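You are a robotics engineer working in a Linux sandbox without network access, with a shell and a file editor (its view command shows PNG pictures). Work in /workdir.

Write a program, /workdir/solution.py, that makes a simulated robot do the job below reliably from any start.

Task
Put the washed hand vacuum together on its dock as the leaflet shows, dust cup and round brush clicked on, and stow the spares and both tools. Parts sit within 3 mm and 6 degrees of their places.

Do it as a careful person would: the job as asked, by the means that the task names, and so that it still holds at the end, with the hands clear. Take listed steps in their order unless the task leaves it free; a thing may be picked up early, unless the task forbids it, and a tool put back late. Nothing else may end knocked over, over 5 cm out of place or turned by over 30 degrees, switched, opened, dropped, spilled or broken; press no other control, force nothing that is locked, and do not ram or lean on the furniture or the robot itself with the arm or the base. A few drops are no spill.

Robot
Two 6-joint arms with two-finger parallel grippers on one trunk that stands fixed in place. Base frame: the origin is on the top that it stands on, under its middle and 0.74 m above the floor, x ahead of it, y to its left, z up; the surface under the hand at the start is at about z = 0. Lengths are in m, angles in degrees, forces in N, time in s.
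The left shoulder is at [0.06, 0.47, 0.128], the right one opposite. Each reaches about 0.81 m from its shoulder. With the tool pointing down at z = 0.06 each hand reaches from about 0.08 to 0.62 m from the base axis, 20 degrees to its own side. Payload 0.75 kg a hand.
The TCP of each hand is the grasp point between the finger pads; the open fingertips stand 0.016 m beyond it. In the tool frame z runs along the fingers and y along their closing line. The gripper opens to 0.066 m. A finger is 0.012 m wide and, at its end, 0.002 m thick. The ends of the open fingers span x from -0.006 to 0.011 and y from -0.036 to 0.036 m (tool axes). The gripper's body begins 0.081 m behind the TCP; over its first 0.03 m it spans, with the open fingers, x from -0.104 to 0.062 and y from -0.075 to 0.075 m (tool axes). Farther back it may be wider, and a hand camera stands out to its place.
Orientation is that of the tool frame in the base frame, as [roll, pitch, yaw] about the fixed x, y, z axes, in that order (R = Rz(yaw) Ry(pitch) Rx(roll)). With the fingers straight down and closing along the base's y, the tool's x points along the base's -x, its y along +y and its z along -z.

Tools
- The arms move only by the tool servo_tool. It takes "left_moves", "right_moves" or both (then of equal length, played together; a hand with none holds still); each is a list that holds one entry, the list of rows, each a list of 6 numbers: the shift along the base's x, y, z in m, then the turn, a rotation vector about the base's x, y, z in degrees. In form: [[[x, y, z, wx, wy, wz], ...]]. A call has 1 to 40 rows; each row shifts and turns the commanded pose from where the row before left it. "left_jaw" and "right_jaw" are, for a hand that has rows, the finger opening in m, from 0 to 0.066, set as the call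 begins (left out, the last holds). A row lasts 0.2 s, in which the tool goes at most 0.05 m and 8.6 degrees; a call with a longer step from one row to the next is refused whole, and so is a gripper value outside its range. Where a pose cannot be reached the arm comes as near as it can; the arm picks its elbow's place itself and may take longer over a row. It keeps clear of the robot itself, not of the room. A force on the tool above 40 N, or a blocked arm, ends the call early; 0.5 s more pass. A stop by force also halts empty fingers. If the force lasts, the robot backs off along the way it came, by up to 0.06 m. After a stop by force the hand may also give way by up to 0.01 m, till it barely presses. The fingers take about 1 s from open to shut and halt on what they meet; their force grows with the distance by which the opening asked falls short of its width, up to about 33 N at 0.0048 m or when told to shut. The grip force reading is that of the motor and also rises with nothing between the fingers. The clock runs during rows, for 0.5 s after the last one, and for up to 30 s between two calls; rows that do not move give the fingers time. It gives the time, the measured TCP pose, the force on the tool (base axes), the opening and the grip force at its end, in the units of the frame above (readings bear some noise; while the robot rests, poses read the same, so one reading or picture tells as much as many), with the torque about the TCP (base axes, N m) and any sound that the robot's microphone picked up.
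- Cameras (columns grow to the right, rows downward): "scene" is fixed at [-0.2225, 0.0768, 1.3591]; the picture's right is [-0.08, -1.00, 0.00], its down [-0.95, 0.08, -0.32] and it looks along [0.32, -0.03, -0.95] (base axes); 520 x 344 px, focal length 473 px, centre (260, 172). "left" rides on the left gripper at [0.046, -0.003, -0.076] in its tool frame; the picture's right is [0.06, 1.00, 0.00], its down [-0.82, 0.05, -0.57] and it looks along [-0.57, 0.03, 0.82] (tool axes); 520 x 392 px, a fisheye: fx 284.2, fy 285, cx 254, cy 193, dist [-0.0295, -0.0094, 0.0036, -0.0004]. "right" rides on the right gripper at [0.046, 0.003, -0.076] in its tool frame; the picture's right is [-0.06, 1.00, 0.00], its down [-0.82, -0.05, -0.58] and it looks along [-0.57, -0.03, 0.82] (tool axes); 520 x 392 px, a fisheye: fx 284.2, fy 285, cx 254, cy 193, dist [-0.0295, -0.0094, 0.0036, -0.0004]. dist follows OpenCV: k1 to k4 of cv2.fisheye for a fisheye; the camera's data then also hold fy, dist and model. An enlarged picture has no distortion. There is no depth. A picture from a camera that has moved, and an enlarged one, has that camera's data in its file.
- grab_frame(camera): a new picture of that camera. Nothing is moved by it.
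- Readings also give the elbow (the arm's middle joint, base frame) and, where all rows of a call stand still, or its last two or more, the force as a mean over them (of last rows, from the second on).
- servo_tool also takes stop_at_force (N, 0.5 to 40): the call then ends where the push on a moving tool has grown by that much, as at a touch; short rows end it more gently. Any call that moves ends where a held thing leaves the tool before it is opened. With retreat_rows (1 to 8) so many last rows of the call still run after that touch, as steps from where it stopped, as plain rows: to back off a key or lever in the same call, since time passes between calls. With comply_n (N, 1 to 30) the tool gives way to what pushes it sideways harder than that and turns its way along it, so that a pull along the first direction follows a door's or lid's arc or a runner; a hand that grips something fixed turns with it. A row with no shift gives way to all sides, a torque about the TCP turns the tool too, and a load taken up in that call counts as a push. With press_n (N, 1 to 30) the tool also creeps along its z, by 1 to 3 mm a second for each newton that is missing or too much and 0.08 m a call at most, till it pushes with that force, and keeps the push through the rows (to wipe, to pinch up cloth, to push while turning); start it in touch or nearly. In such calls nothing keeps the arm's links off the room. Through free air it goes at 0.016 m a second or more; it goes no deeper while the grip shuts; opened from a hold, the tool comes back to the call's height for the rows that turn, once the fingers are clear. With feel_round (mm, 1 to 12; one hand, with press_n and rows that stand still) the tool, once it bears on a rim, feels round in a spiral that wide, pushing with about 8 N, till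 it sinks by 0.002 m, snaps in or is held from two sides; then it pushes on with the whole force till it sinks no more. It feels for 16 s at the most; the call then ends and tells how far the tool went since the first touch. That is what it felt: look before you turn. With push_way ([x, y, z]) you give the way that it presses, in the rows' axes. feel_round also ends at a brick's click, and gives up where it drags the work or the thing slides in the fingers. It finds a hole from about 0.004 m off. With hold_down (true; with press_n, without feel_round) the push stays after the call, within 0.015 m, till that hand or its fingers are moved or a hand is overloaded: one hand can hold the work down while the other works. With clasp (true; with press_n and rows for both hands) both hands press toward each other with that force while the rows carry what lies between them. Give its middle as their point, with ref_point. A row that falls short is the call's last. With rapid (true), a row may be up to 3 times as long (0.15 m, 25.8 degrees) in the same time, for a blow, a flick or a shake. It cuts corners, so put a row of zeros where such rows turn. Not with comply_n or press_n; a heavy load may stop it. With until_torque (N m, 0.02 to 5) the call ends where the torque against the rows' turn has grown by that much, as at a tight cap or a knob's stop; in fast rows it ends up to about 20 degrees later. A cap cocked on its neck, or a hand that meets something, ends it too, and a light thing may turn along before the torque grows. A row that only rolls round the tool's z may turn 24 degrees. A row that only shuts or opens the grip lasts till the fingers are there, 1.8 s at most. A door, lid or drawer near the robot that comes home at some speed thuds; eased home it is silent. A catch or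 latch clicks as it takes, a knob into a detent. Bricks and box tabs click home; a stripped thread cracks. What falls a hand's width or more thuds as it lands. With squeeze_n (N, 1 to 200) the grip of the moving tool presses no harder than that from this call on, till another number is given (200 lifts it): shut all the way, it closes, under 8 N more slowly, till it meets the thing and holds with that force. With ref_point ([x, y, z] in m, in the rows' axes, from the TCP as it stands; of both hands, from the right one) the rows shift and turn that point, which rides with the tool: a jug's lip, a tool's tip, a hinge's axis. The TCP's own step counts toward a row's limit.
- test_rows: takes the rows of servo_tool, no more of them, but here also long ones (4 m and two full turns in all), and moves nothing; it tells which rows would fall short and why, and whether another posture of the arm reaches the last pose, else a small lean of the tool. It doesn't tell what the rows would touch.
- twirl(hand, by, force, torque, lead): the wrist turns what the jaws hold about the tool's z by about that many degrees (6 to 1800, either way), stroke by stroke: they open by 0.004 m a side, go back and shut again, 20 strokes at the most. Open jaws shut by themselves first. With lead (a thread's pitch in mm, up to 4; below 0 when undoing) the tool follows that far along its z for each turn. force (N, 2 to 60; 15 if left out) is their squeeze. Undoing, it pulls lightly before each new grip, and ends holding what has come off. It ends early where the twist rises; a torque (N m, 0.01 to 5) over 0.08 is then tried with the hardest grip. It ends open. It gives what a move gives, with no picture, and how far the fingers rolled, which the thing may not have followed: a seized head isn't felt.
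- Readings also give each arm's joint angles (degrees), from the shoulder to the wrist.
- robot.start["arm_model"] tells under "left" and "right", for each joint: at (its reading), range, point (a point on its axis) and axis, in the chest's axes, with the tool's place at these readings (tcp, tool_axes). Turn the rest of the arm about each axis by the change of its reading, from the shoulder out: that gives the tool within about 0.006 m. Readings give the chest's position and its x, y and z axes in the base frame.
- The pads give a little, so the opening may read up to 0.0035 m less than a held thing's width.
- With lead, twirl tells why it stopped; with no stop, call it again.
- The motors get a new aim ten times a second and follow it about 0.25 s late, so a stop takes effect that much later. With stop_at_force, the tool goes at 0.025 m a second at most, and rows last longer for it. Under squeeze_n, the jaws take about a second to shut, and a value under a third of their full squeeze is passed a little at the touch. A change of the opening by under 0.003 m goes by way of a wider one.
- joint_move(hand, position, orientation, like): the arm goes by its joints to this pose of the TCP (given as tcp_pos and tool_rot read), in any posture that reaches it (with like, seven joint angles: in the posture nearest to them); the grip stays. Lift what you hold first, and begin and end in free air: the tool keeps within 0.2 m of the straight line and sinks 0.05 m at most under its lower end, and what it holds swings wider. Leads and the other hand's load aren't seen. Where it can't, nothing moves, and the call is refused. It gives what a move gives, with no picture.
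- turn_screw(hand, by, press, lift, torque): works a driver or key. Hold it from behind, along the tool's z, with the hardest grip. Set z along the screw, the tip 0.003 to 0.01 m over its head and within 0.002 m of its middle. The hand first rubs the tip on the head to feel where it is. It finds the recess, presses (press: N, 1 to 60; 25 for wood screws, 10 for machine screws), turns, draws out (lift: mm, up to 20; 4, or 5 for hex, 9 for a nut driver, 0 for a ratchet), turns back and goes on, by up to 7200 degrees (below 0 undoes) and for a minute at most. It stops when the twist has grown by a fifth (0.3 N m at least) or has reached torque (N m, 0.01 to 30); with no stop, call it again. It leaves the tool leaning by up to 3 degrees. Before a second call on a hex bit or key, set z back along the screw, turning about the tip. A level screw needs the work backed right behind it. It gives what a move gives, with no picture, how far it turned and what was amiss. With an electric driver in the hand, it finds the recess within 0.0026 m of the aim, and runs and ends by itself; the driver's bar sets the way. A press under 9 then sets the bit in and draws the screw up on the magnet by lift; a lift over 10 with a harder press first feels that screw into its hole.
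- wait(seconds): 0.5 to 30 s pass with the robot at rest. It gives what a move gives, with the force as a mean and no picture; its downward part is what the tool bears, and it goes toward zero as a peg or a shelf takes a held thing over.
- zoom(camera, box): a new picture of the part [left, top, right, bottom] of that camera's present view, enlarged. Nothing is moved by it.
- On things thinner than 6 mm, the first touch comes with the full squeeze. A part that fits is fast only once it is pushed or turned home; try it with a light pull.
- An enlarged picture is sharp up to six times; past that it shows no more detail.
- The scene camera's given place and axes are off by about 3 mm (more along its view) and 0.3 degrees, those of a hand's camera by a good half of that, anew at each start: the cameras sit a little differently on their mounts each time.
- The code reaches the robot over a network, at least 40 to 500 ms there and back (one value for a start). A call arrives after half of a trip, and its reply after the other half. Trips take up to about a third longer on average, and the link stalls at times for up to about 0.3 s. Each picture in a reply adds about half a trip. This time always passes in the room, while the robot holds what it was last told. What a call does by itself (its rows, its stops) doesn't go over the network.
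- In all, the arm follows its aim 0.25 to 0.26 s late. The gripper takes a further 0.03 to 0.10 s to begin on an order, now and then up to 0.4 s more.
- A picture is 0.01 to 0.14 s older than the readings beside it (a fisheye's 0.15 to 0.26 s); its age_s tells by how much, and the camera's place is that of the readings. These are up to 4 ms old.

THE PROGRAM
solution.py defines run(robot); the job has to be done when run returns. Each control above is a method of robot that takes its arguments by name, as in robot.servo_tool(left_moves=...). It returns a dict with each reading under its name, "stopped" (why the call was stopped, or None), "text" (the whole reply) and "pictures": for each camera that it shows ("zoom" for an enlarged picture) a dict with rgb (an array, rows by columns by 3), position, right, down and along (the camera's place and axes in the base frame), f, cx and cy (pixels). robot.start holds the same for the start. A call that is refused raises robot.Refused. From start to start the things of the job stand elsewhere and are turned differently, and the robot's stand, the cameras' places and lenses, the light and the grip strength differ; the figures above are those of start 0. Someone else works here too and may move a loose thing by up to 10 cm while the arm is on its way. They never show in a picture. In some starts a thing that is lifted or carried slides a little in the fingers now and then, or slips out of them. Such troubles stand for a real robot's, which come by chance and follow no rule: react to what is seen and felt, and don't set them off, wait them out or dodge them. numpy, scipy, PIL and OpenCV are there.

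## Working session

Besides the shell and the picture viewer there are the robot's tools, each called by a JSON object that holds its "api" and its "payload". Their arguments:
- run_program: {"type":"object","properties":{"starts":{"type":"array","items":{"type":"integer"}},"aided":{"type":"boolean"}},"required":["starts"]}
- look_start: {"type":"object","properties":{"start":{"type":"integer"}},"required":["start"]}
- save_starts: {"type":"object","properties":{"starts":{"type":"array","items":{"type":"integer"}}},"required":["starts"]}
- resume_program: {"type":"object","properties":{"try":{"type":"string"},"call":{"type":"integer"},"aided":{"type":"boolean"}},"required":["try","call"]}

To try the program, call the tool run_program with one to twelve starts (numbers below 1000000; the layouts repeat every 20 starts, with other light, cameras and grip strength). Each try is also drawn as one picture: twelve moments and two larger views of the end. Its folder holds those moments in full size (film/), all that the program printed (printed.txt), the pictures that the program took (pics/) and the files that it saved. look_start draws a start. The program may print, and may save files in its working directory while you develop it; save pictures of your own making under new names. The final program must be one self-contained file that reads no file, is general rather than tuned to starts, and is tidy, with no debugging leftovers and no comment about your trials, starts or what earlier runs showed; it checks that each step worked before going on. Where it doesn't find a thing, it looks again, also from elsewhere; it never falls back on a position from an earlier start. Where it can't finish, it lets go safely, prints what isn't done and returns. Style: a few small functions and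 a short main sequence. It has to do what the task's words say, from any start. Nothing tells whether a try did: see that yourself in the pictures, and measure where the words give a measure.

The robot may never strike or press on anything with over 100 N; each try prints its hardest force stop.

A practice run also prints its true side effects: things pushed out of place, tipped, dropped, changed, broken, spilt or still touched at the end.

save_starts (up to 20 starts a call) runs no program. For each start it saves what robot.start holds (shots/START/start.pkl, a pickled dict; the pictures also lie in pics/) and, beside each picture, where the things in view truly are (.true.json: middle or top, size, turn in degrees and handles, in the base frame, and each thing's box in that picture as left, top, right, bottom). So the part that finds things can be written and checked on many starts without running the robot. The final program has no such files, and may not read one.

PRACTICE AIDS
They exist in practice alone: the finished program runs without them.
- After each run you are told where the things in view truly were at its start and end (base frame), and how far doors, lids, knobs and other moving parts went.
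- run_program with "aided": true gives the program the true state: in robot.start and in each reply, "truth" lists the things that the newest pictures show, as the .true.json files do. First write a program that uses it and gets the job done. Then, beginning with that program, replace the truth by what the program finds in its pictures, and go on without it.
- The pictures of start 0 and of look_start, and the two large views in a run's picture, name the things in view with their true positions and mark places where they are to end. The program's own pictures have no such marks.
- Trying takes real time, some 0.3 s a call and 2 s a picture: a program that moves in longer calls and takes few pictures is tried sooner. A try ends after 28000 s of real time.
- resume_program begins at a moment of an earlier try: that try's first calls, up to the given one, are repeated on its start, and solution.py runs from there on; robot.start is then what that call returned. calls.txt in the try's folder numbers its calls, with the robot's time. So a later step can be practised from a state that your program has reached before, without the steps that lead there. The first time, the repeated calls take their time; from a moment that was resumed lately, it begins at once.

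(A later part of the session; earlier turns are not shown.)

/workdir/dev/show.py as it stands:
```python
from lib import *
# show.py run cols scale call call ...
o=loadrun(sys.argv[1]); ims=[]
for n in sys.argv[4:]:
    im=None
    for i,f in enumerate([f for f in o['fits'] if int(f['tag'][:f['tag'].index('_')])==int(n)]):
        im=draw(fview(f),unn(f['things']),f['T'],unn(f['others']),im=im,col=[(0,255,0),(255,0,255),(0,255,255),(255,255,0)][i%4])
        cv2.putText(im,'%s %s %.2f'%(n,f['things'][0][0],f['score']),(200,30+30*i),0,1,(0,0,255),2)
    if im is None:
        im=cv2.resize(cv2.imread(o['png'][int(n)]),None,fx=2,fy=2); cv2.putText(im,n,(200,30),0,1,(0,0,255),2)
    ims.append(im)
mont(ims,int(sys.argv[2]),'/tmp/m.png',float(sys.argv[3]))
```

{"api": "run_program", "payload": {"starts": [41,42,44,47,48,52,53,54,55,56,57,58], "aided": true}}

```text
start 41: the program ran to its end; ended at 809 s after 607 calls; force stops 0; side effects: none; picture: runs/021_start41/film.png
truly, at the start (base frame, m): charging dock middle [0.33, 0.05, 0.026], turned -86.0 degrees; motor unit middle [0.186, 0.061, 0.067], turned -115.0 degrees; scent disc middle [0.178, -0.065, 0.006], turned -32.0 degrees; pleated filter middle [0.139, 0.244, 0.028], turned 131.0 degrees; mesh guard middle [0.305, -0.256, 0.026], turned 91.0 degrees; spare battery middle [0.34, -0.167, 0.031], turned 76.0 degrees; pleated filter middle [0.308, 0.364, 0.028], turned -179.0 degrees; crevice tool middle [0.108, 0.022, 0.058], turned 103.0 degrees; upholstery tool middle [0.426, -0.334, 0.03], turned -113.0 degrees; dust cup middle [0.488, 0.221, 0.053], turned 102.0 degrees; round dusting brush middle [0.147, -0.207, 0.028], turned 42.0 degrees; leaflet middle [0.546, -0.066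, 0.133], turned -83.0 degrees
truly, at the end (base frame, m): charging dock middle [0.33, 0.05, 0.026], turned -86.0 degrees; motor unit middle [0.331, 0.049, 0.075], turned -96.0 degrees; mesh guard middle [0.331, 0.049, 0.167], turned -3.0 degrees; spare battery middle [0.326, 0.115, 0.039], turned 94.0 degrees; pleated filter middle [0.322, 0.171, 0.036], turned 175.0 degrees; crevice tool middle [0.335, -0.014, 0.09], turned 94.0 degrees; upholstery tool middle [0.339, -0.066, 0.062], turned -86.0 degrees; dust cup middle [0.331, 0.049, 0.186], turned 92.0 degrees; round dusting brush middle [0.331, 0.049, 0.247], turned 64.0 degrees
The hand vacuum is together on its dock, and the spares and tools are stowed.
calls 607 sim 806 real 1133 cpu 68

start 42: the program ran to its end; ended at 697 s after 573 calls; force stops 0; side effects: none; picture: runs/021_start42/film.png
truly, at the start (base frame, m): charging dock middle [0.352, 0.112, 0.026], turned -87.0 degrees; motor unit middle [0.218, 0.276, 0.067], turned 2.0 degrees; scent disc middle [0.378, -0.139, 0.006], turned 21.0 degrees; pleated filter middle [0.375, 0.309, 0.028], turned -118.0 degrees; mesh guard middle [0.225, 0.182, 0.026], turned 108.0 degrees; spare battery middle [0.241, 0.102, 0.031], turned 34.0 degrees; pleated filter middle [0.472, 0.191, 0.028], turned 76.0 degrees; crevice tool middle [0.129, -0.019, 0.058], turned -68.0 degrees; upholstery tool middle [0.253, -0.004, 0.03], turned 0.0 degrees; dust cup middle [0.503, 0.443, 0.053], turned 11.0 degrees; round dusting brush middle [0.454, -0.211, 0.028], turned -12.0 degrees; leaflet middle [0.618, 0.103, 0.133], turned -89.0 degrees
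truly, at the end (base frame, m): charging dock middle [0.352, 0.112, 0.026], turned -87.0 degrees; motor unit middle [0.353, 0.111, 0.075], turned -8.0 degrees; pleated filter middle [0.346, 0.233, 0.036], turned -130.0 degrees; mesh guard middle [0.353, 0.111, 0.167], turned 126.0 degrees; spare battery middle [0.35, 0.177, 0.039], turned -87.0 degrees; crevice tool middle [0.356, 0.049, 0.09], turned -87.0 degrees; upholstery tool middle [0.358, -0.004, 0.062], turned 93.0 degrees; dust cup middle [0.353, 0.111, 0.186], turned -30.0 degrees; round dusting brush middle [0.353, 0.111, 0.247], turned 108.0 degrees
The hand vacuum is together on its dock, and the spares and tools are stowed.
calls 573 sim 696 real 1006 cpu 57

start 44: the program ran to its end; ended at 940 s after 630 calls; force stops 0; side effects: none; picture: runs/021_start44/film.png
truly, at the start (base frame, m): charging dock middle [0.353, 0.026, 0.026], turned 89.0 degrees; motor unit middle [0.199, 0.092, 0.067], turned 23.0 degrees; scent disc middle [0.148, 0.0, 0.006], turned 162.0 degrees; pleated filter middle [0.064, 0.219, 0.028], turned -149.0 degrees; mesh guard middle [0.221, 0.272, 0.026], turned 77.0 degrees; spare battery middle [0.32, -0.203, 0.031], turned 130.0 degrees; pleated filter middle [0.176, -0.13, 0.028], turned -96.0 degrees; crevice tool middle [0.418, -0.183, 0.058], turned -156.0 degrees; upholstery tool middle [0.221, -0.041, 0.03], turned 18.0 degrees; dust cup middle [0.336, 0.23, 0.053], turned -25.0 degrees; round dusting brush middle [0.347, -0.286, 0.028], turned -131.0 degrees; leaflet middle [0.564, 0.016, 0.133], turned -92.0 degrees
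truly, at the end (base frame, m): charging dock middle [0.353, 0.026, 0.026], turned 89.0 degrees; motor unit middle [0.354, 0.026, 0.075], turned 33.0 degrees; pleated filter middle [0.351, -0.095, 0.036], turned 148.0 degrees; mesh guard middle [0.353, 0.025, 0.167], turned 28.0 degrees; spare battery middle [0.352, -0.039, 0.039], turned -91.0 degrees; crevice tool middle [0.354, 0.09, 0.09], turned -92.0 degrees; upholstery tool middle [0.355, 0.142, 0.062], turned -92.0 degrees; dust cup middle [0.354, 0.026, 0.186], turned -69.0 degrees; round dusting brush middle [0.354, 0.026, 0.247], turned 154.0 degrees
The hand vacuum is together on its dock, and the spares and tools are stowed.
calls 630 sim 936 real 1200 cpu 68

start 47: the program ran to its end; ended at 718 s after 596 calls; force stops 0; side effects: none; picture: runs/021_start47/film.png
truly, at the start (base frame, m): charging dock middle [0.345, 0.02, 0.026], turned -91.0 degrees; motor unit middle [0.477, 0.181, 0.067], turned -154.0 degrees; scent disc middle [0.384, 0.269, 0.006], turned -24.0 degrees; pleated filter middle [0.264, 0.256, 0.028], turned -69.0 degrees; mesh guard middle [0.164, 0.089, 0.026], turned 160.0 degrees; spare battery middle [0.222, -0.334, 0.031], turned -35.0 degrees; pleated filter middle [0.173, -0.037, 0.028], turned 155.0 degrees; crevice tool middle [0.249, -0.027, 0.058], turned 89.0 degrees; upholstery tool middle [0.384, -0.18, 0.03], turned -13.0 degrees; dust cup middle [0.535, 0.331, 0.053], turned 59.0 degrees; round dusting brush middle [0.399, -0.27, 0.028], turned -89.0 degrees; leaflet middle [0.633, -0.01, 0.133], turned -90.0 degrees
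truly, at the end (base frame, m): charging dock middle [0.345, 0.02, 0.026], turned -91.0 degrees; motor unit middle [0.345, 0.02, 0.075], turned 175.0 degrees; pleated filter middle [0.348, 0.141, 0.036], turned -39.0 degrees; mesh guard middle [0.346, 0.019, 0.167], turned -156.0 degrees; spare battery middle [0.346, 0.086, 0.039], turned 89.0 degrees; crevice tool middle [0.345, -0.044, 0.09], turned 89.0 degrees; upholstery tool middle [0.342, -0.096, 0.062], turned 89.0 degrees; dust cup middle [0.345, 0.02, 0.186], turned 26.0 degrees; round dusting brush middle [0.345, 0.02, 0.247], turned -166.0 degrees
The hand vacuum is together on its dock, and the spares and tools are stowed.
calls 596 sim 716 real 1044 cpu 63

start 48: the program ran to its end; ended at 996 s after 714 calls; force stops 0; side effects: none; picture: runs/021_start48/film.png
truly, at the start (base frame, m): charging dock middle [0.425, -0.053, 0.026], turned -90.0 degrees; motor unit middle [0.169, 0.091, 0.067], turned -46.0 degrees; scent disc middle [0.401, 0.264, 0.006], turned -60.0 degrees; pleated filter middle [0.557, 0.302, 0.028], turned -68.0 degrees; mesh guard middle [0.088, -0.127, 0.026], turned 123.0 degrees; spare battery middle [0.14, -0.278, 0.031], turned 20.0 degrees; pleated filter middle [0.29, 0.178, 0.028], turned -108.0 degrees; crevice tool middle [0.398, -0.362, 0.058], turned -92.0 degrees; upholstery tool middle [0.335, -0.385, 0.03], turned 73.0 degrees; dust cup middle [0.213, 0.2, 0.053], turned 114.0 degrees; round dusting brush middle [0.286, -0.119, 0.028], turned 48.0 degrees; leaflet middle [0.621, -0.036, 0.133], turned -87.0 degrees
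truly, at the end (base frame, m): charging dock middle [0.425, -0.053, 0.026], turned -90.0 degrees; motor unit middle [0.425, -0.054, 0.075], turned -65.0 degrees; mesh guard middle [0.426, -0.052, 0.167], turned 112.0 degrees; spare battery middle [0.426, 0.012, 0.039], turned -90.0 degrees; pleated filter middle [0.426, 0.068, 0.036], turned -135.0 degrees; crevice tool middle [0.425, -0.116, 0.09], turned -90.0 degrees; upholstery tool middle [0.425, -0.168, 0.062], turned 90.0 degrees; dust cup middle [0.425, -0.054, 0.186], turned 86.0 degrees; round dusting brush middle [0.425, -0.054, 0.247], turned 135.0 degrees
Setback: the motor slipped out of the fingers.
Setback: the disc is not where it was.
The hand vacuum is together on its dock, and the spares and tools are stowed.
calls 714 sim 993 real 1339 cpu 88

start 52: the program ran to its end; ended at 817 s after 608 calls; force stops 0; side effects: none; picture: runs/021_start52/film.png
truly, at the start (base frame, m): charging dock middle [0.384, 0.09, 0.026], turned -90.0 degrees; motor unit middle [0.485, 0.049, 0.067], turned -101.0 degrees; scent disc middle [0.113, -0.051, 0.006], turned 173.0 degrees; pleated filter middle [0.138, 0.266, 0.028], turned 51.0 degrees; mesh guard middle [0.195, 0.008, 0.026], turned 178.0 degrees; spare battery middle [0.175, 0.135, 0.031], turned 89.0 degrees; pleated filter middle [0.121, 0.054, 0.028], turned 141.0 degrees; crevice tool middle [0.424, -0.152, 0.058], turned -65.0 degrees; upholstery tool middle [0.35, -0.145, 0.03], turned -134.0 degrees; dust cup middle [0.376, 0.327, 0.053], turned 139.0 degrees; round dusting brush middle [0.139, -0.147, 0.028], turned -113.0 degrees; leaflet middle [0.632, 0.1, 0.133], turned -89.0 degrees
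truly, at the end (base frame, m): charging dock middle [0.384, 0.09, 0.026], turned -90.0 degrees; motor unit middle [0.385, 0.09, 0.075], turned -101.0 degrees; pleated filter middle [0.385, 0.211, 0.036], turned 70.0 degrees; mesh guard middle [0.385, 0.09, 0.167], turned -157.0 degrees; spare battery middle [0.385, 0.157, 0.039], turned 90.0 degrees; crevice tool middle [0.384, 0.026, 0.09], turned -90.0 degrees; upholstery tool middle [0.385, -0.026, 0.062], turned -91.0 degrees; dust cup middle [0.385, 0.09, 0.186], turned 111.0 degrees; round dusting brush middle [0.385, 0.09, 0.247], turned -71.0 degrees
The hand vacuum is together on its dock, and the spares and tools are stowed.
calls 608 sim 814 real 1105 cpu 65

start 53: the program ran to its end; ended at 787 s after 629 calls; force stops 0; side effects: none; picture: runs/021_start53/film.png
truly, at the start (base frame, m): charging dock middle [0.383, 0.101, 0.026], turned -91.0 degrees; motor unit middle [0.312, 0.327, 0.067], turned -90.0 degrees; scent disc middle [0.196, 0.038, 0.006], turned -12.0 degrees; pleated filter middle [0.207, 0.222, 0.028], turned 148.0 degrees; mesh guard middle [0.485, -0.072, 0.026], turned -174.0 degrees; spare battery middle [0.241, 0.15, 0.031], turned 69.0 degrees; pleated filter middle [0.251, -0.006, 0.028], turned 103.0 degrees; crevice tool middle [0.414, -0.124, 0.058], turned -169.0 degrees; upholstery tool middle [0.467, -0.25, 0.03], turned -129.0 degrees; dust cup middle [0.46, 0.348, 0.053], turned -54.0 degrees; round dusting brush middle [0.293, -0.232, 0.028], turned 158.0 degrees; leaflet middle [0.623, 0.125, 0.133], turned -91.0 degrees
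truly, at the end (base frame, m): charging dock middle [0.383, 0.101, 0.026], turned -91.0 degrees; motor unit middle [0.383, 0.1, 0.075], turned -103.0 degrees; pleated filter middle [0.385, 0.222, 0.036], turned 166.0 degrees; mesh guard middle [0.382, 0.1, 0.167], turned -70.0 degrees; spare battery middle [0.383, 0.166, 0.039], turned -91.0 degrees; crevice tool middle [0.381, 0.037, 0.09], turned -90.0 degrees; upholstery tool middle [0.382, -0.015, 0.062], turned -91.0 degrees; dust cup middle [0.383, 0.1, 0.186], turned -116.0 degrees; round dusting brush middle [0.383, 0.1, 0.247], turned 169.0 degrees
Setback: the cup is not where it was.
The hand vacuum is together on its dock, and the spares and tools are stowed.
calls 629 sim 786 real 1141 cpu 83

start 54: the program ran to its end; ended at 985 s after 669 calls; force stops 0; side effects: none; picture: runs/021_start54/film.png
truly, at the start (base frame, m): charging dock middle [0.314, -0.01, 0.026], turned -89.0 degrees; motor unit middle [0.327, 0.21, 0.067], turned 145.0 degrees; scent disc middle [0.443, 0.295, 0.006], turned 169.0 degrees; pleated filter middle [0.184, 0.426, 0.028], turned -39.0 degrees; mesh guard middle [0.14, 0.048, 0.026], turned -107.0 degrees; spare battery middle [0.42, -0.042, 0.031], turned -46.0 degrees; pleated filter middle [0.114, 0.114, 0.028], turned -19.0 degrees; crevice tool middle [0.53, -0.233, 0.058], turned 13.0 degrees; upholstery tool middle [0.233, -0.255, 0.03], turned 0.0 degrees; dust cup middle [0.287, 0.332, 0.053], turned 130.0 degrees; round dusting brush middle [0.415, -0.19, 0.028], turned 93.0 degrees; leaflet middle [0.572, 0.029, 0.133], turned -92.0 degrees
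truly, at the end (base frame, m): charging dock middle [0.314, -0.01, 0.026], turned -89.0 degrees; motor unit middle [0.313, -0.01, 0.075], turned 129.0 degrees; pleated filter middle [0.184, 0.426, 0.028], turned -39.0 degrees; mesh guard middle [0.314, -0.011, 0.167], turned -122.0 degrees; spare battery middle [0.313, 0.056, 0.039], turned -89.0 degrees; crevice tool middle [0.53, -0.233, 0.058], turned 13.0 degrees; upholstery tool middle [0.233, -0.255, 0.03], turned 0.0 degrees; dust cup middle [0.313, -0.01, 0.186], turned 91.0 degrees; round dusting brush middle [0.313, -0.01, 0.247], turned 77.0 degrees
Setback: the arm fell short of its goal.
Setback: the arm fell short of its goal.
Setback: the arm fell short of its goal.
Setback: the arm fell short of its goal.
Setback: the arm fell short of its goal.
Setback: the arm fell short of its goal.
Setback: the arm fell short of its goal.
Setback: the arm fell short of its goal.
Setback: the arm fell short of its goal.
Setback: the arm fell short of its goal.
Setback: the arm fell short of its goal.
Setback: the arm fell short of its goal.
Setback: the arm fell short of its goal.
Setback: the arm fell short of its goal.
Not done: spare filter, crevice tool, upholstery tool
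calls 669 sim 985 real 1245 cpu 70

start 55: the program ran to its end; ended at 776 s after 613 calls; force stops 0; side effects: none; picture: runs/021_start55/film.png
truly, at the start (base frame, m): charging dock middle [0.375, -0.017, 0.026], turned -93.0 degrees; motor unit middle [0.212, 0.258, 0.067], turned 112.0 degrees; scent disc middle [0.243, -0.027, 0.006], turned 152.0 degrees; pleated filter middle [0.522, 0.27, 0.028], turned -27.0 degrees; mesh guard middle [0.306, 0.208, 0.026], turned -53.0 degrees; spare battery middle [0.53, -0.353, 0.031], turned 21.0 degrees; pleated filter middle [0.158, -0.058, 0.028], turned -116.0 degrees; crevice tool middle [0.493, 0.035, 0.058], turned 78.0 degrees; upholstery tool middle [0.482, -0.088, 0.03], turned 39.0 degrees; dust cup middle [0.388, 0.322, 0.053], turned -73.0 degrees; round dusting brush middle [0.49, -0.255, 0.028], turned 60.0 degrees; leaflet middle [0.633, -0.01, 0.133], turned -90.0 degrees
truly, at the end (base frame, m): charging dock middle [0.375, -0.017, 0.026], turned -93.0 degrees; motor unit middle [0.375, -0.018, 0.075], turned 108.0 degrees; scent disc middle [0.376, -0.018, 0.13], turned 134.0 degrees; pleated filter middle [0.522, 0.27, 0.028], turned -27.0 degrees; mesh guard middle [0.306, 0.208, 0.026], turned -53.0 degrees; spare battery middle [0.53, -0.353, 0.031], turned 21.0 degrees; pleated filter middle [0.158, -0.058, 0.028], turned -116.0 degrees; crevice tool middle [0.493, 0.035, 0.058], turned 78.0 degrees; upholstery tool middle [0.482, -0.088, 0.03], turned 39.0 degrees; dust cup middle [0.388, 0.322, 0.053], turned -73.0 degrees; round dusting brush middle [0.49, -0.255, 0.028], turned 60.0 degrees
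Setback: the disc is not home yet.
Setback: the disc is out of reach.
Setback: the disc is not where it seemed to be.
Setback: the scent disc is not to be seen.
Setback: the disc is not where it seemed to be.
Setback: the scent disc is not to be seen.
Setback: the disc is not where it seemed to be.
Setback: the scent disc is not to be seen.
Setback: the disc is not where it seemed to be.
Setback: the scent disc is not to be seen.
Setback: the disc is not where it seemed to be.
Setback: the scent disc is not to be seen.
Setback: the disc is out of reach.
Setback: the disc is out of reach.
Not done: scent disc, filter, mesh guard, dust cup, round brush, spare battery, spare filter, crevice tool, upholstery tool
calls 613 sim 776 real 1350 cpu 329

start 56: the program ran to its end; ended at 932 s after 643 calls; force stops 0; side effects: none; picture: runs/021_start56/film.png
truly, at the start (base frame, m): charging dock middle [0.382, 0.113, 0.026], turned -102.0 degrees; motor unit middle [0.379, 0.445, 0.067], turned 125.0 degrees; scent disc middle [0.261, -0.193, 0.006], turned 11.0 degrees; pleated filter middle [0.141, 0.26, 0.028], turned 171.0 degrees; mesh guard middle [0.055, 0.251, 0.026], turned 153.0 degrees; spare battery middle [0.211, -0.234, 0.031], turned 92.0 degrees; pleated filter middle [0.225, 0.099, 0.028], turned -148.0 degrees; crevice tool middle [0.233, -0.117, 0.058], turned 134.0 degrees; upholstery tool middle [0.348, -0.229, 0.03], turned 90.0 degrees; dust cup middle [0.308, 0.326, 0.053], turned 92.0 degrees; round dusting brush middle [0.194, 0.034, 0.028], turned 115.0 degrees; leaflet middle [0.583, 0.04, 0.133], turned -90.0 degrees
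truly, at the end (base frame, m): charging dock middle [0.382, 0.113, 0.026], turned -102.0 degrees; motor unit middle [0.383, 0.112, 0.075], turned 83.0 degrees; pleated filter middle [0.409, 0.232, 0.036], turned -170.0 degrees; mesh guard middle [0.383, 0.112, 0.167], turned -170.0 degrees; spare battery middle [0.395, 0.177, 0.039], turned 78.0 degrees; crevice tool middle [0.369, 0.051, 0.09], turned 78.0 degrees; upholstery tool middle [0.358, 0.0, 0.062], turned 77.0 degrees; dust cup middle [0.383, 0.112, 0.186], turned 109.0 degrees; round dusting brush middle [0.383, 0.112, 0.247], turned 147.0 degrees
Setback: the cup is not where it was.
The hand vacuum is together on its dock, and the spares and tools are stowed.
calls 643 sim 928 real 1267 cpu 94

start 57: the program ran to its end; ended at 904 s after 689 calls; force stops 0; side effects: none; picture: runs/021_start57/film.png
truly, at the start (base frame, m): charging dock middle [0.3, 0.096, 0.026], turned -92.0 degrees; motor unit middle [0.408, 0.129, 0.067], turned 81.0 degrees; scent disc middle [0.161, 0.007, 0.006], turned 118.0 degrees; pleated filter middle [0.304, 0.352, 0.028], turned 58.0 degrees; mesh guard middle [0.269, -0.111, 0.026], turned 117.0 degrees; spare battery middle [0.405, -0.107, 0.031], turned -158.0 degrees; pleated filter middle [0.16, 0.063, 0.028], turned 123.0 degrees; crevice tool middle [0.358, -0.162, 0.058], turned 81.0 degrees; upholstery tool middle [0.385, -0.261, 0.03], turned -171.0 degrees; dust cup middle [0.237, 0.419, 0.053], turned 172.0 degrees; round dusting brush middle [0.126, 0.209, 0.028], turned -112.0 degrees; leaflet middle [0.557, 0.107, 0.133], turned -91.0 degrees
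truly, at the end (base frame, m): charging dock middle [0.301, 0.096, 0.026], turned -92.0 degrees; motor unit middle [0.301, 0.095, 0.075], turned 69.0 degrees; pleated filter middle [0.305, 0.217, 0.036], turned 44.0 degrees; mesh guard middle [0.301, 0.096, 0.167], turned 29.0 degrees; spare battery middle [0.303, 0.161, 0.039], turned -92.0 degrees; crevice tool middle [0.298, 0.032, 0.09], turned 88.0 degrees; upholstery tool middle [0.297, -0.021, 0.062], turned -92.0 degrees; dust cup middle [0.301, 0.095, 0.186], turned 127.0 degrees; round dusting brush middle [0.301, 0.095, 0.247], turned -68.0 degrees
Setback: the guard slipped out of the fingers.
The hand vacuum is together on its dock, and the spares and tools are stowed.
calls 689 sim 902 real 1217 cpu 84

start 58: the program ran to its end; ended at 771 s after 628 calls; force stops 0; side effects: none; picture: runs/021_start58/film.png
truly, at the start (base frame, m): charging dock middle [0.385, 0.028, 0.026], turned -79.0 degrees; motor unit middle [0.307, 0.24, 0.067], turned -93.0 degrees; scent disc middle [0.196, -0.053, 0.006], turned 37.0 degrees; pleated filter middle [0.242, 0.303, 0.028], turned -60.0 degrees; mesh guard middle [0.239, 0.011, 0.026], turned -165.0 degrees; spare battery middle [0.097, -0.055, 0.031], turned -57.0 degrees; pleated filter middle [0.399, 0.249, 0.028], turned 55.0 degrees; crevice tool middle [0.232, -0.13, 0.058], turned -141.0 degrees; upholstery tool middle [0.342, -0.234, 0.03], turned 78.0 degrees; dust cup middle [0.121, 0.156, 0.053], turned 91.0 degrees; round dusting brush middle [0.201, 0.097, 0.028], turned 15.0 degrees; leaflet middle [0.586, 0.042, 0.133], turned -90.0 degrees
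truly, at the end (base frame, m): charging dock middle [0.385, 0.028, 0.026], turned -79.0 degrees; motor unit middle [0.385, 0.027, 0.075], turned -97.0 degrees; pleated filter middle [0.361, 0.147, 0.036], turned -47.0 degrees; mesh guard middle [0.385, 0.026, 0.167], turned -137.0 degrees; spare battery middle [0.373, 0.092, 0.039], turned 102.0 degrees; crevice tool middle [0.397, -0.035, 0.09], turned -78.0 degrees; upholstery tool middle [0.408, -0.085, 0.062], turned 101.0 degrees; dust cup middle [0.385, 0.027, 0.186], turned 153.0 degrees; round dusting brush middle [0.385, 0.027, 0.247], turned 83.0 degrees
The hand vacuum is together on its dock, and the spares and tools are stowed.
calls 628 sim 770 real 1099 cpu 69
```

```bash
cd /workdir/dev; export OPENBLAS_NUM_THREADS=1; ./lg 21:54 0 9999 "=====|staged|TROUBLE|STOPPED" | sed -n 7,16p; python3 - <<'E'
import pickle,numpy as np
np.set_printoptions(precision=3,suppress=True)
o=pickle.load(open('/workdir/runs/021_start54/out.pkl','rb'))
k=0
for n,name,kw,r in o['calls']:
    if name=='servo_tool' and ('out of reach' in r['text'] or r['stopped']):
        k+=1
        if k in(1,2,5,9): print(n,[x for x in kw],r['text'][:330].split('\nt:')[0],r['left_tcp_pos'],r['left_tool_rot'],r['left_joint angles'])
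E
```

```text
397 ===== battery inf left 0.03 0.00
397 staged 7.21 right 0.03 20.0 [0.1 -0.1 0.]
433 ===== battery 2.76 left 0.03 40.00
489 ===== filter 6.10 left 0.03 20.00
493 TROUBLE the arm fell short of its goal
502 ===== filter 9.13 left 0.03 20.00
505 TROUBLE the arm fell short of its goal
514 ===== filter 10.23 left 0.03 20.00
519 TROUBLE the arm fell short of its goal
528 ===== filter 12.11 left 0.03 20.00
493 ['left_moves'] t: 688.6
left_tcp_pos: [0.1827, 0.417, 0.0912]
left_tool_rot: [178.3, 20.7, -44.6]
left_wrist_force: [0.0, -0.3, 3.4]
left_wrist_torque: [0.1, 0.21, 0.05]
left_opening: 0.0523
left_finger_force: 0.0
left_joint angles: [29.1, -22.0, 0.0, 142.1, -3.9, 80.3, 166.1]
left_elbow: [0.0102, 0.4979, 0.429]
left hand out of reach, approac [0.1827, 0.417, 0.0912] [178.3, 20.7, -44.6] [29.1, -22.0, 0.0, 142.1, -3.9, 80.3, 166.1]
505 ['left_moves'] t: 706.4
left_tcp_pos: [0.1826, 0.4176, 0.0919]
left_tool_rot: [177.6, 20.3, -44.3]
left_wrist_force: [-1.0, 0.8, 3.9]
left_wrist_torque: [0.02, 0.23, 0.04]
left_opening: 0.0523
left_finger_force: 0.0
left_joint angles: [28.0, -22.3, 0.0, 142.1, -3.3, 80.3, 165.2]
left_elbow: [0.008, 0.498, 0.4281]
left hand out of reach, approa [0.1826, 0.4176, 0.0919] [177.6, 20.3, -44.3] [28.0, -22.3, 0.0, 142.1, -3.3, 80.3, 165.2]
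545 ['left_moves'] t: 773.5
left_tcp_pos: [0.1862, 0.4226, 0.0826]
left_tool_rot: [178.4, 21.9, 16.0]
left_wrist_force: [0.3, 0.9, 4.3]
left_wrist_torque: [0.06, 0.23, -0.04]
left_opening: 0.0523
left_finger_force: 0.1
left_joint angles: [6.2, -21.7, 0.0, 144.2, 9.9, 77.5, -161.3]
left_elbow: [0.004, 0.4762, 0.4289]
left hand out of reach, approac [0.1862, 0.4226, 0.0826] [178.4, 21.9, 16.0] [6.2, -21.7, 0.0, 144.2, 9.9, 77.5, -161.3]
601 ['left_moves'] t: 866.2
left_tcp_pos: [0.1865, 0.4224, 0.0756]
left_tool_rot: [178.5, 22.3, 16.1]
left_wrist_force: [1.6, 0.9, 3.1]
left_wrist_torque: [0.0, 0.23, -0.05]
left_opening: 0.0523
left_finger_force: 0.1
left_joint angles: [6.2, -20.3, 0.0, 144.8, 10.0, 76.0, -161.6]
left_elbow: [0.012, 0.4751, 0.4301]
left hand out of reach, approac [0.1865, 0.4224, 0.0756] [178.5, 22.3, 16.1] [6.2, -20.3, 0.0, 144.8, 10.0, 76.0, -161.6]
```

```bash
cd /workdir/dev; ./lg 21:55 0 9999 "=====|TROUBLE" | head -5; ./lg 21:55 95 190 "." "follow| way |check|appraise|sight" | head -70
```

```text
19 ===== motor 0.28 left 0.05 20.00
82 ===== disc 0.94 right 0.03 10.00
117 TROUBLE the disc is not home yet
141 TROUBLE the disc is out of reach
167 TROUBLE the disc is not where it seemed to be
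95 grip 0.79 61 [0.48 0.1 -0.8 0.0 -0.3 0.0]
95 lifted 21.80 [0.33 0.3 0.1 0.2 -0.0 -0.0] disc xyz [242, -26, 48] yaw 153.0 tilt 0 foot 42
97 viewpoint (0, 0, 0.04, 0) 0.44 0.44
100 grip 0.79 61 [0.07 0. 0.1 0.1 0.1 0.0]
101 watch 0.86 41 [0.84 -1.6 -0.3 0.0 0.7 0.1] ray [0.5 -0.7 -0.3]
104 grip 0.77 60 [-0.2 0.02 0.0 -0.3 0.1 -0.0]
105 watch 0.80 44 [0.44 -1.1 0.2 -0.3 0.5 -0.1] ray [0.4 -0.7 -0.4]
105 over [-0.14 -0.11 32.9 0.0 0.2 -0.1] disc xyz [375, -18, 156] yaw 150.0 tilt 0 foot 150
107 lined [-0.39 0.15 25.9 0.0 -0.0 0.2]
108 down 21.92 [-0.27 -0.1 21.7 -0.0 0.0 -0.] [0.6 3.5 1.3]
109 down 19.50 [0.33 -0.2 17.6 0.0 -0.0 -0.0] [3.1 4.7 5.5]
110 grip 0.72 41 [-0.09 0.4 0.0 0.4 0.0 0.0]
111 watch 0.73 22 [-0.81 -0.1 -0.4 -0.1 0.0 -0.2] ray [0.4 -0.7 -0.4]
111 in? [0.14 0.76 17.9 0.4 -0.0 -0.2] [3.1 4.7 5.5] disc xyz [376, -17, 141] yaw 150.0 tilt 0 foot 135
113 opened [0.11 0.6 0.86 0.2 -0.0 -0.0]
116 watch 0 0 [0. 0. 0. -0. 0. -0.] ray [0.46 -0.71 -0.5]
116 END [0. 0. 0. -0.02 0.01 90.] True disc xyz [376, -18, 130] yaw 134.0 tilt 58 foot 114
117 watch 0.26 39 [0.98 1.4 2.1 -0.8 -0.5 -0.3] ray [0.2 0.2 -0.9]
117 END [0.98 1.4 2.14 -1.1 0.2 89.6] False disc xyz [376, -18, 130] yaw 134.0 tilt 58 foot 114
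117 TROUBLE the disc is not home yet
131 viewpoint (-15, 12, 0, 15) 7.97 2.97
134 watch 0.22 37 [2. 1.37 3.4 1.0 -0.3 -0.2] ray [0.3 0.2 -0.9]
134 END [2.01 1.35 3.4 0.5 -1.0 89.7] False disc xyz [376, -18, 130] yaw 134.0 tilt 58 foot 114
134 viewpoint (-30, 12, 0, 15) 8.11 3.73
137 viewpoint (15, 12, 0, 15) 7.12 2.12
140 place disc 1 [374.46 -11.9 119.08] 0.22
141 place disc 37 [371.46 -5.9 120.08] 0.60
141 FIND disc 139_right [0.22, 0.6, 0.0, 0.0] [370.92 -4.04 120.9] 16.6 -94.2 disc xyz [376, -18, 130] yaw 134.0 tilt 58 foot 114
141 TROUBLE the disc is out of reach
153 viewpoint (60, 0, 0, 0) 8.35 1.47
156 watch 0.20 17 [-4.45 2.0 2.5 -0.7 -1.2 -0.6] ray [-0.2 0.4 -0.8]
156 END [-6.29 10.39 0.5 4.4 -17.0 -2.7] False disc xyz [376, -18, 130] yaw 134.0 tilt 58 foot 114
156 viewpoint (15, 0, 0, 0) 7.03 0.15
159 viewpoint (30, 0, 0.04, -12) 12.57 1.95
162 place disc 37 [371.45 -8.89 123.1] 0.58
162 FIND disc 161_right [0.0, 0.58, 0.0, 0.0] [369.55 -2.72 126.5] 9.8 -93.4 disc xyz [376, -18, 130] yaw 134.0 tilt 58 foot 114
163 viewpoint (60, 0, 0, 0) 8.35 1.47
166 place disc 37 [383.45 -2.89 120.1] 0.35
166 FIND disc 165_right [0.0, 0.35, 0.0, 0.0] [370.27 -1.05 126.4] 33.8 -94.0 disc xyz [376, -18, 130] yaw 134.0 tilt 58 foot 114
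167 TROUBLE the disc is not where it seemed to be
180 place disc 1 [374.43 -11.88 121.1] 0
181 place disc 37 [380.43 -17.88 123.1] 0
181 FIND disc 179_scene [0.0, 0.0, 0.0, 0.0] disc xyz [376, -18, 130] yaw 134.0 tilt 58 foot 114
181 viewpoint (0, 0, 0, -12) 2.09 1.47
184 place disc 37 [383.43 -8.88 123.1] 0
184 FIND disc 183_right [0.0, 0.0, 0.0, 0.0] disc xyz [376, -18, 130] yaw 134.0 tilt 58 foot 114
185 viewpoint (0, 0, 0, 0) 0.00 0.00
189 place disc 1 [374.43 -11.88 121.1] 0
190 place disc 37 [377.43 -14.88 120.1] 0
190 FIND disc 188_scene [0.0, 0.0, 0.0, 0.0] disc xyz [376, -18, 130] yaw 134.0 tilt 58 foot 114
190 FIND disc 187_left [0.0, 0.0, 0.0, 0.0] disc xyz [376, -18, 130] yaw 134.0 tilt 58 foot 114
190 viewpoint (0, 0, 0, 0) 0.12 0.12
```

```bash
cd /workdir/runs; for d in 0{0,1,2}*; do [ -f $d/log.txt ] && grep -E "(in\?|END) .*disc xyz" $d/log.txt | sed -E 's/  +/ /g; s/\[ /[/g' | awk -v d=$d '/in\?/{a=$4" "$5" "$6} /END/ && a{print d,a,$(NF-2),$NF; a=""}'; done | awk '{printf "%s | ",$0} NR%3==0{print ""}'; cd /workdir/dev;  python3 - <<'E'
import pickle,numpy as np
o=pickle.load(open('/workdir/runs/021_start54/out.pkl','rb'))
print(o['calls'][492][3]['text'].split('left_elbow')[1][:600])
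E
python3 show.py 21:55 3 0.9 110 111 117
```

```text
014_start7 [-0.63 -0.89 21.44 0 117 | 015_start0 [0.61 -0.06 18.91 0 117 | 015_start1 [0.44 0.84 18.58 0 117 | 
015_start10 [0.35 -0.94 17.5 0 117 | 015_start11 [-0.22 0.46 16.46 0 117 | 015_start3 [0.62 -0.83 17.48 96 111 | 
015_start4 [-0.57 -0.81 19.99 0 117 | 018_start0 [0.06 -1.12 20.74 0 117 | 018_start10 [0.23 -0.39 21.37 0 117 | 
018_start11 [0.02 -0.05 18.83 0 117 | 018_start21 [-0.88 -0.73 19.34 0 117 | 018_start3 [0.15 -0.07 20.27 0 117 | 
018_start5 [0.21 0.34 20.26 0 117 | 018_start6 [-0.04 -0.51 18.35 0 117 | 018_start9 [0.05 0.21 19.2 180 117 | 
021_start41 [0.6 -0.49 20.73 0 117 | 021_start42 [-0.28 0.28 19.45 0 117 | 021_start44 [-0.89 -0.54 21.65 0 117 | 
021_start47 [-0.7 -0.36 21.85 0 117 | 021_start48 [0.46 0.16 21.2 0 117 | 021_start52 [-0.25 0.64 20.18 0 117 | 
021_start53 [0.19 -0.43 19.63 0 117 | 021_start54 [0.08 0.4 21.18 0 117 | 021_start55 [0.14 0.76 17.95 58 114 | 
021_start56 [1. 0. 19.23 0 117 | 021_start57 [0.61 -0.59 20.14 0 117 | 021_start58 [0.28 0.74 18.8 0 117 | 
: [0.0102, 0.4979, 0.429]
left hand out of reach, approached as far as the arm can: row 2 (row 2: the arm would meet the robot's body; short by 0.003 m and 0.0 degrees)
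right_tcp_pos: [0.4399, -0.5484, 0.2304]
right_tool_rot: [-178.5, 0.8, 170.5]
right_wrist_force: [-1.6, -0.1, -1.1]
right_wrist_torque: [-0.03, -0.06, -0.01]
right_opening: 0.066
right_finger_force: 0.2
right_joint angles: [-10.9, 5.0, 0.0, 83.5, -1.5, 90.8, -1.5]
right_elbow: [0.144, -0.4859, 0.4222]
left joints allow a turn about the tool's z of: [0.0, 0.0]
chest position: [0.0001, 0.0002, 0.1277]
chest axes: [[1.0, 0.0, 0.0]
```

View /tmp/m.png

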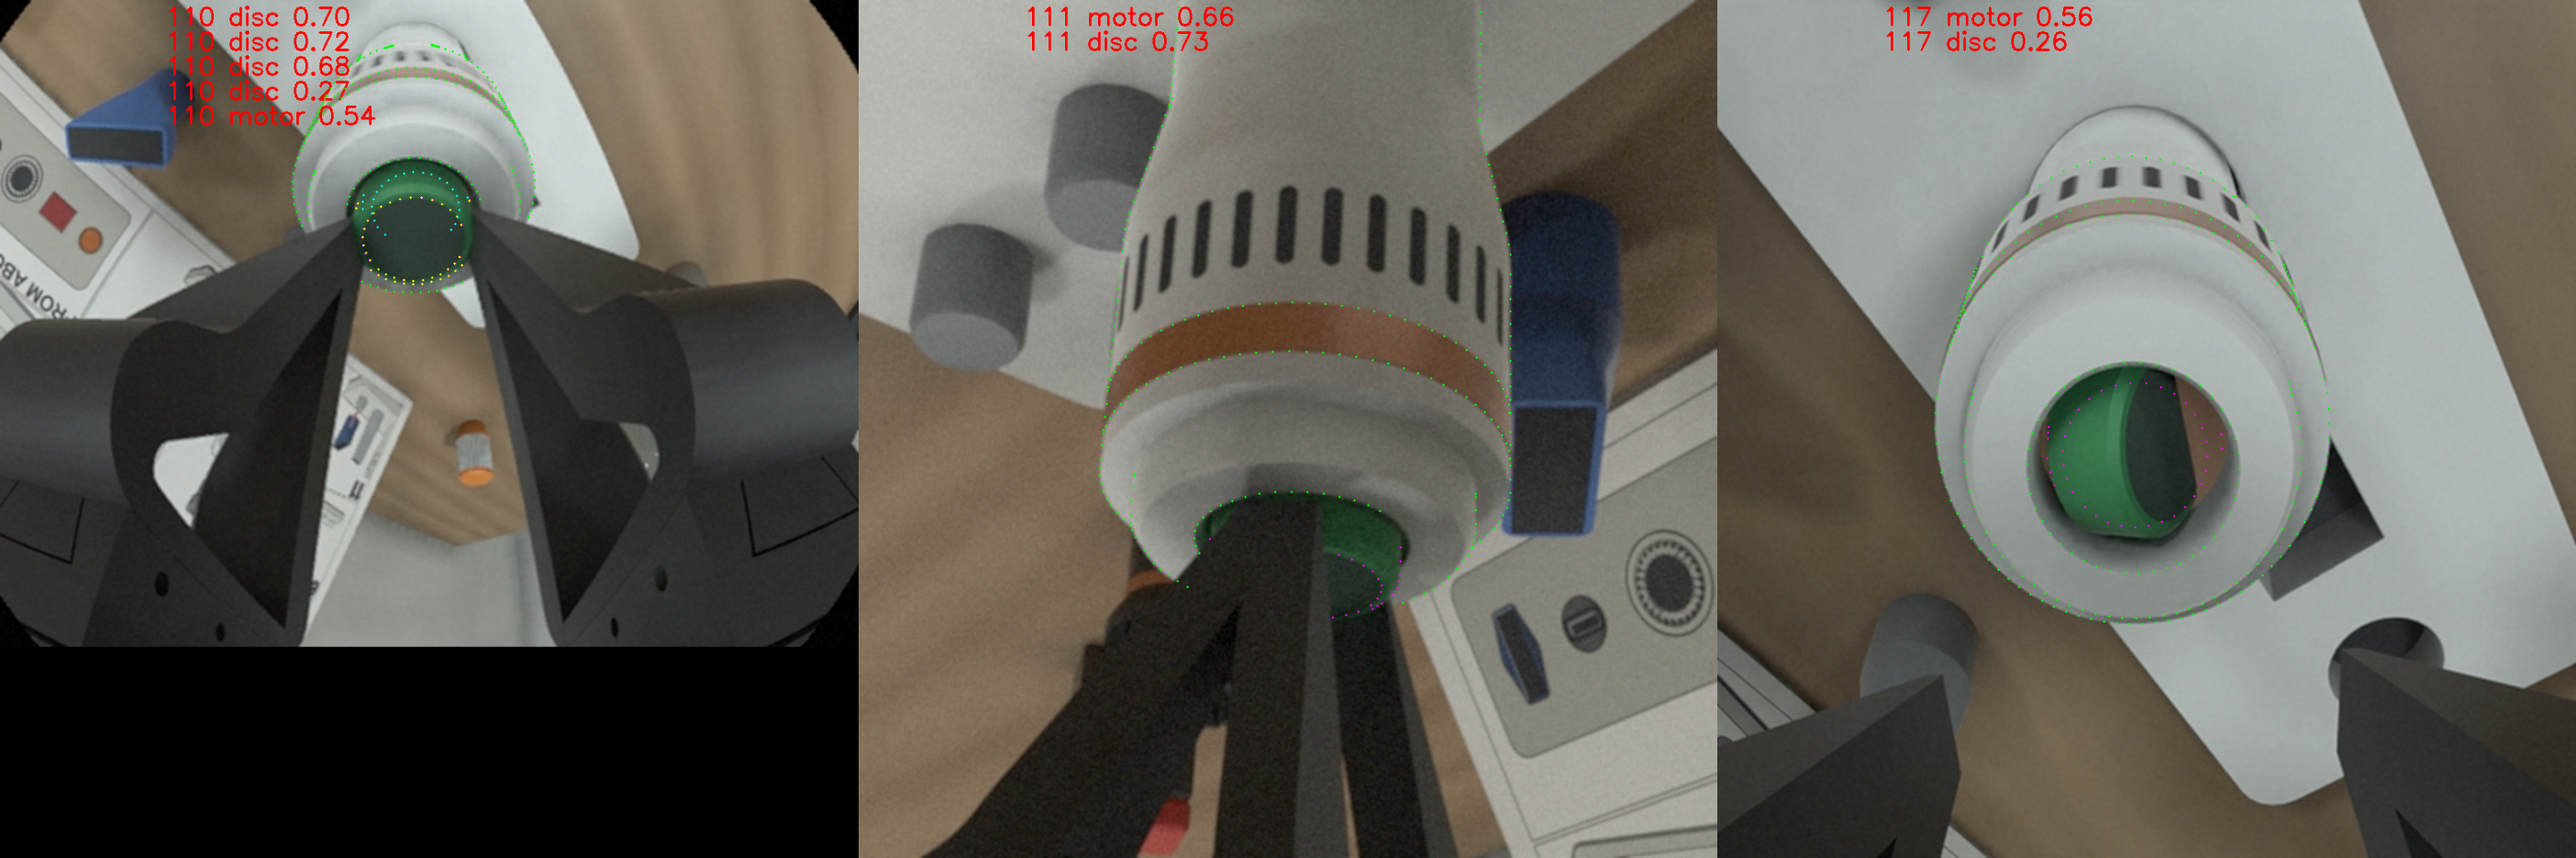

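{"api": "save_starts", "payload": {"starts": [54,55]}}

```text
shots/54: start.pkl, pics/000_scene.true.json, pics/000_right.true.json, pics/000_left.true.json
shots/55: start.pkl, pics/000_scene.true.json, pics/000_right.true.json, pics/000_left.true.json
```

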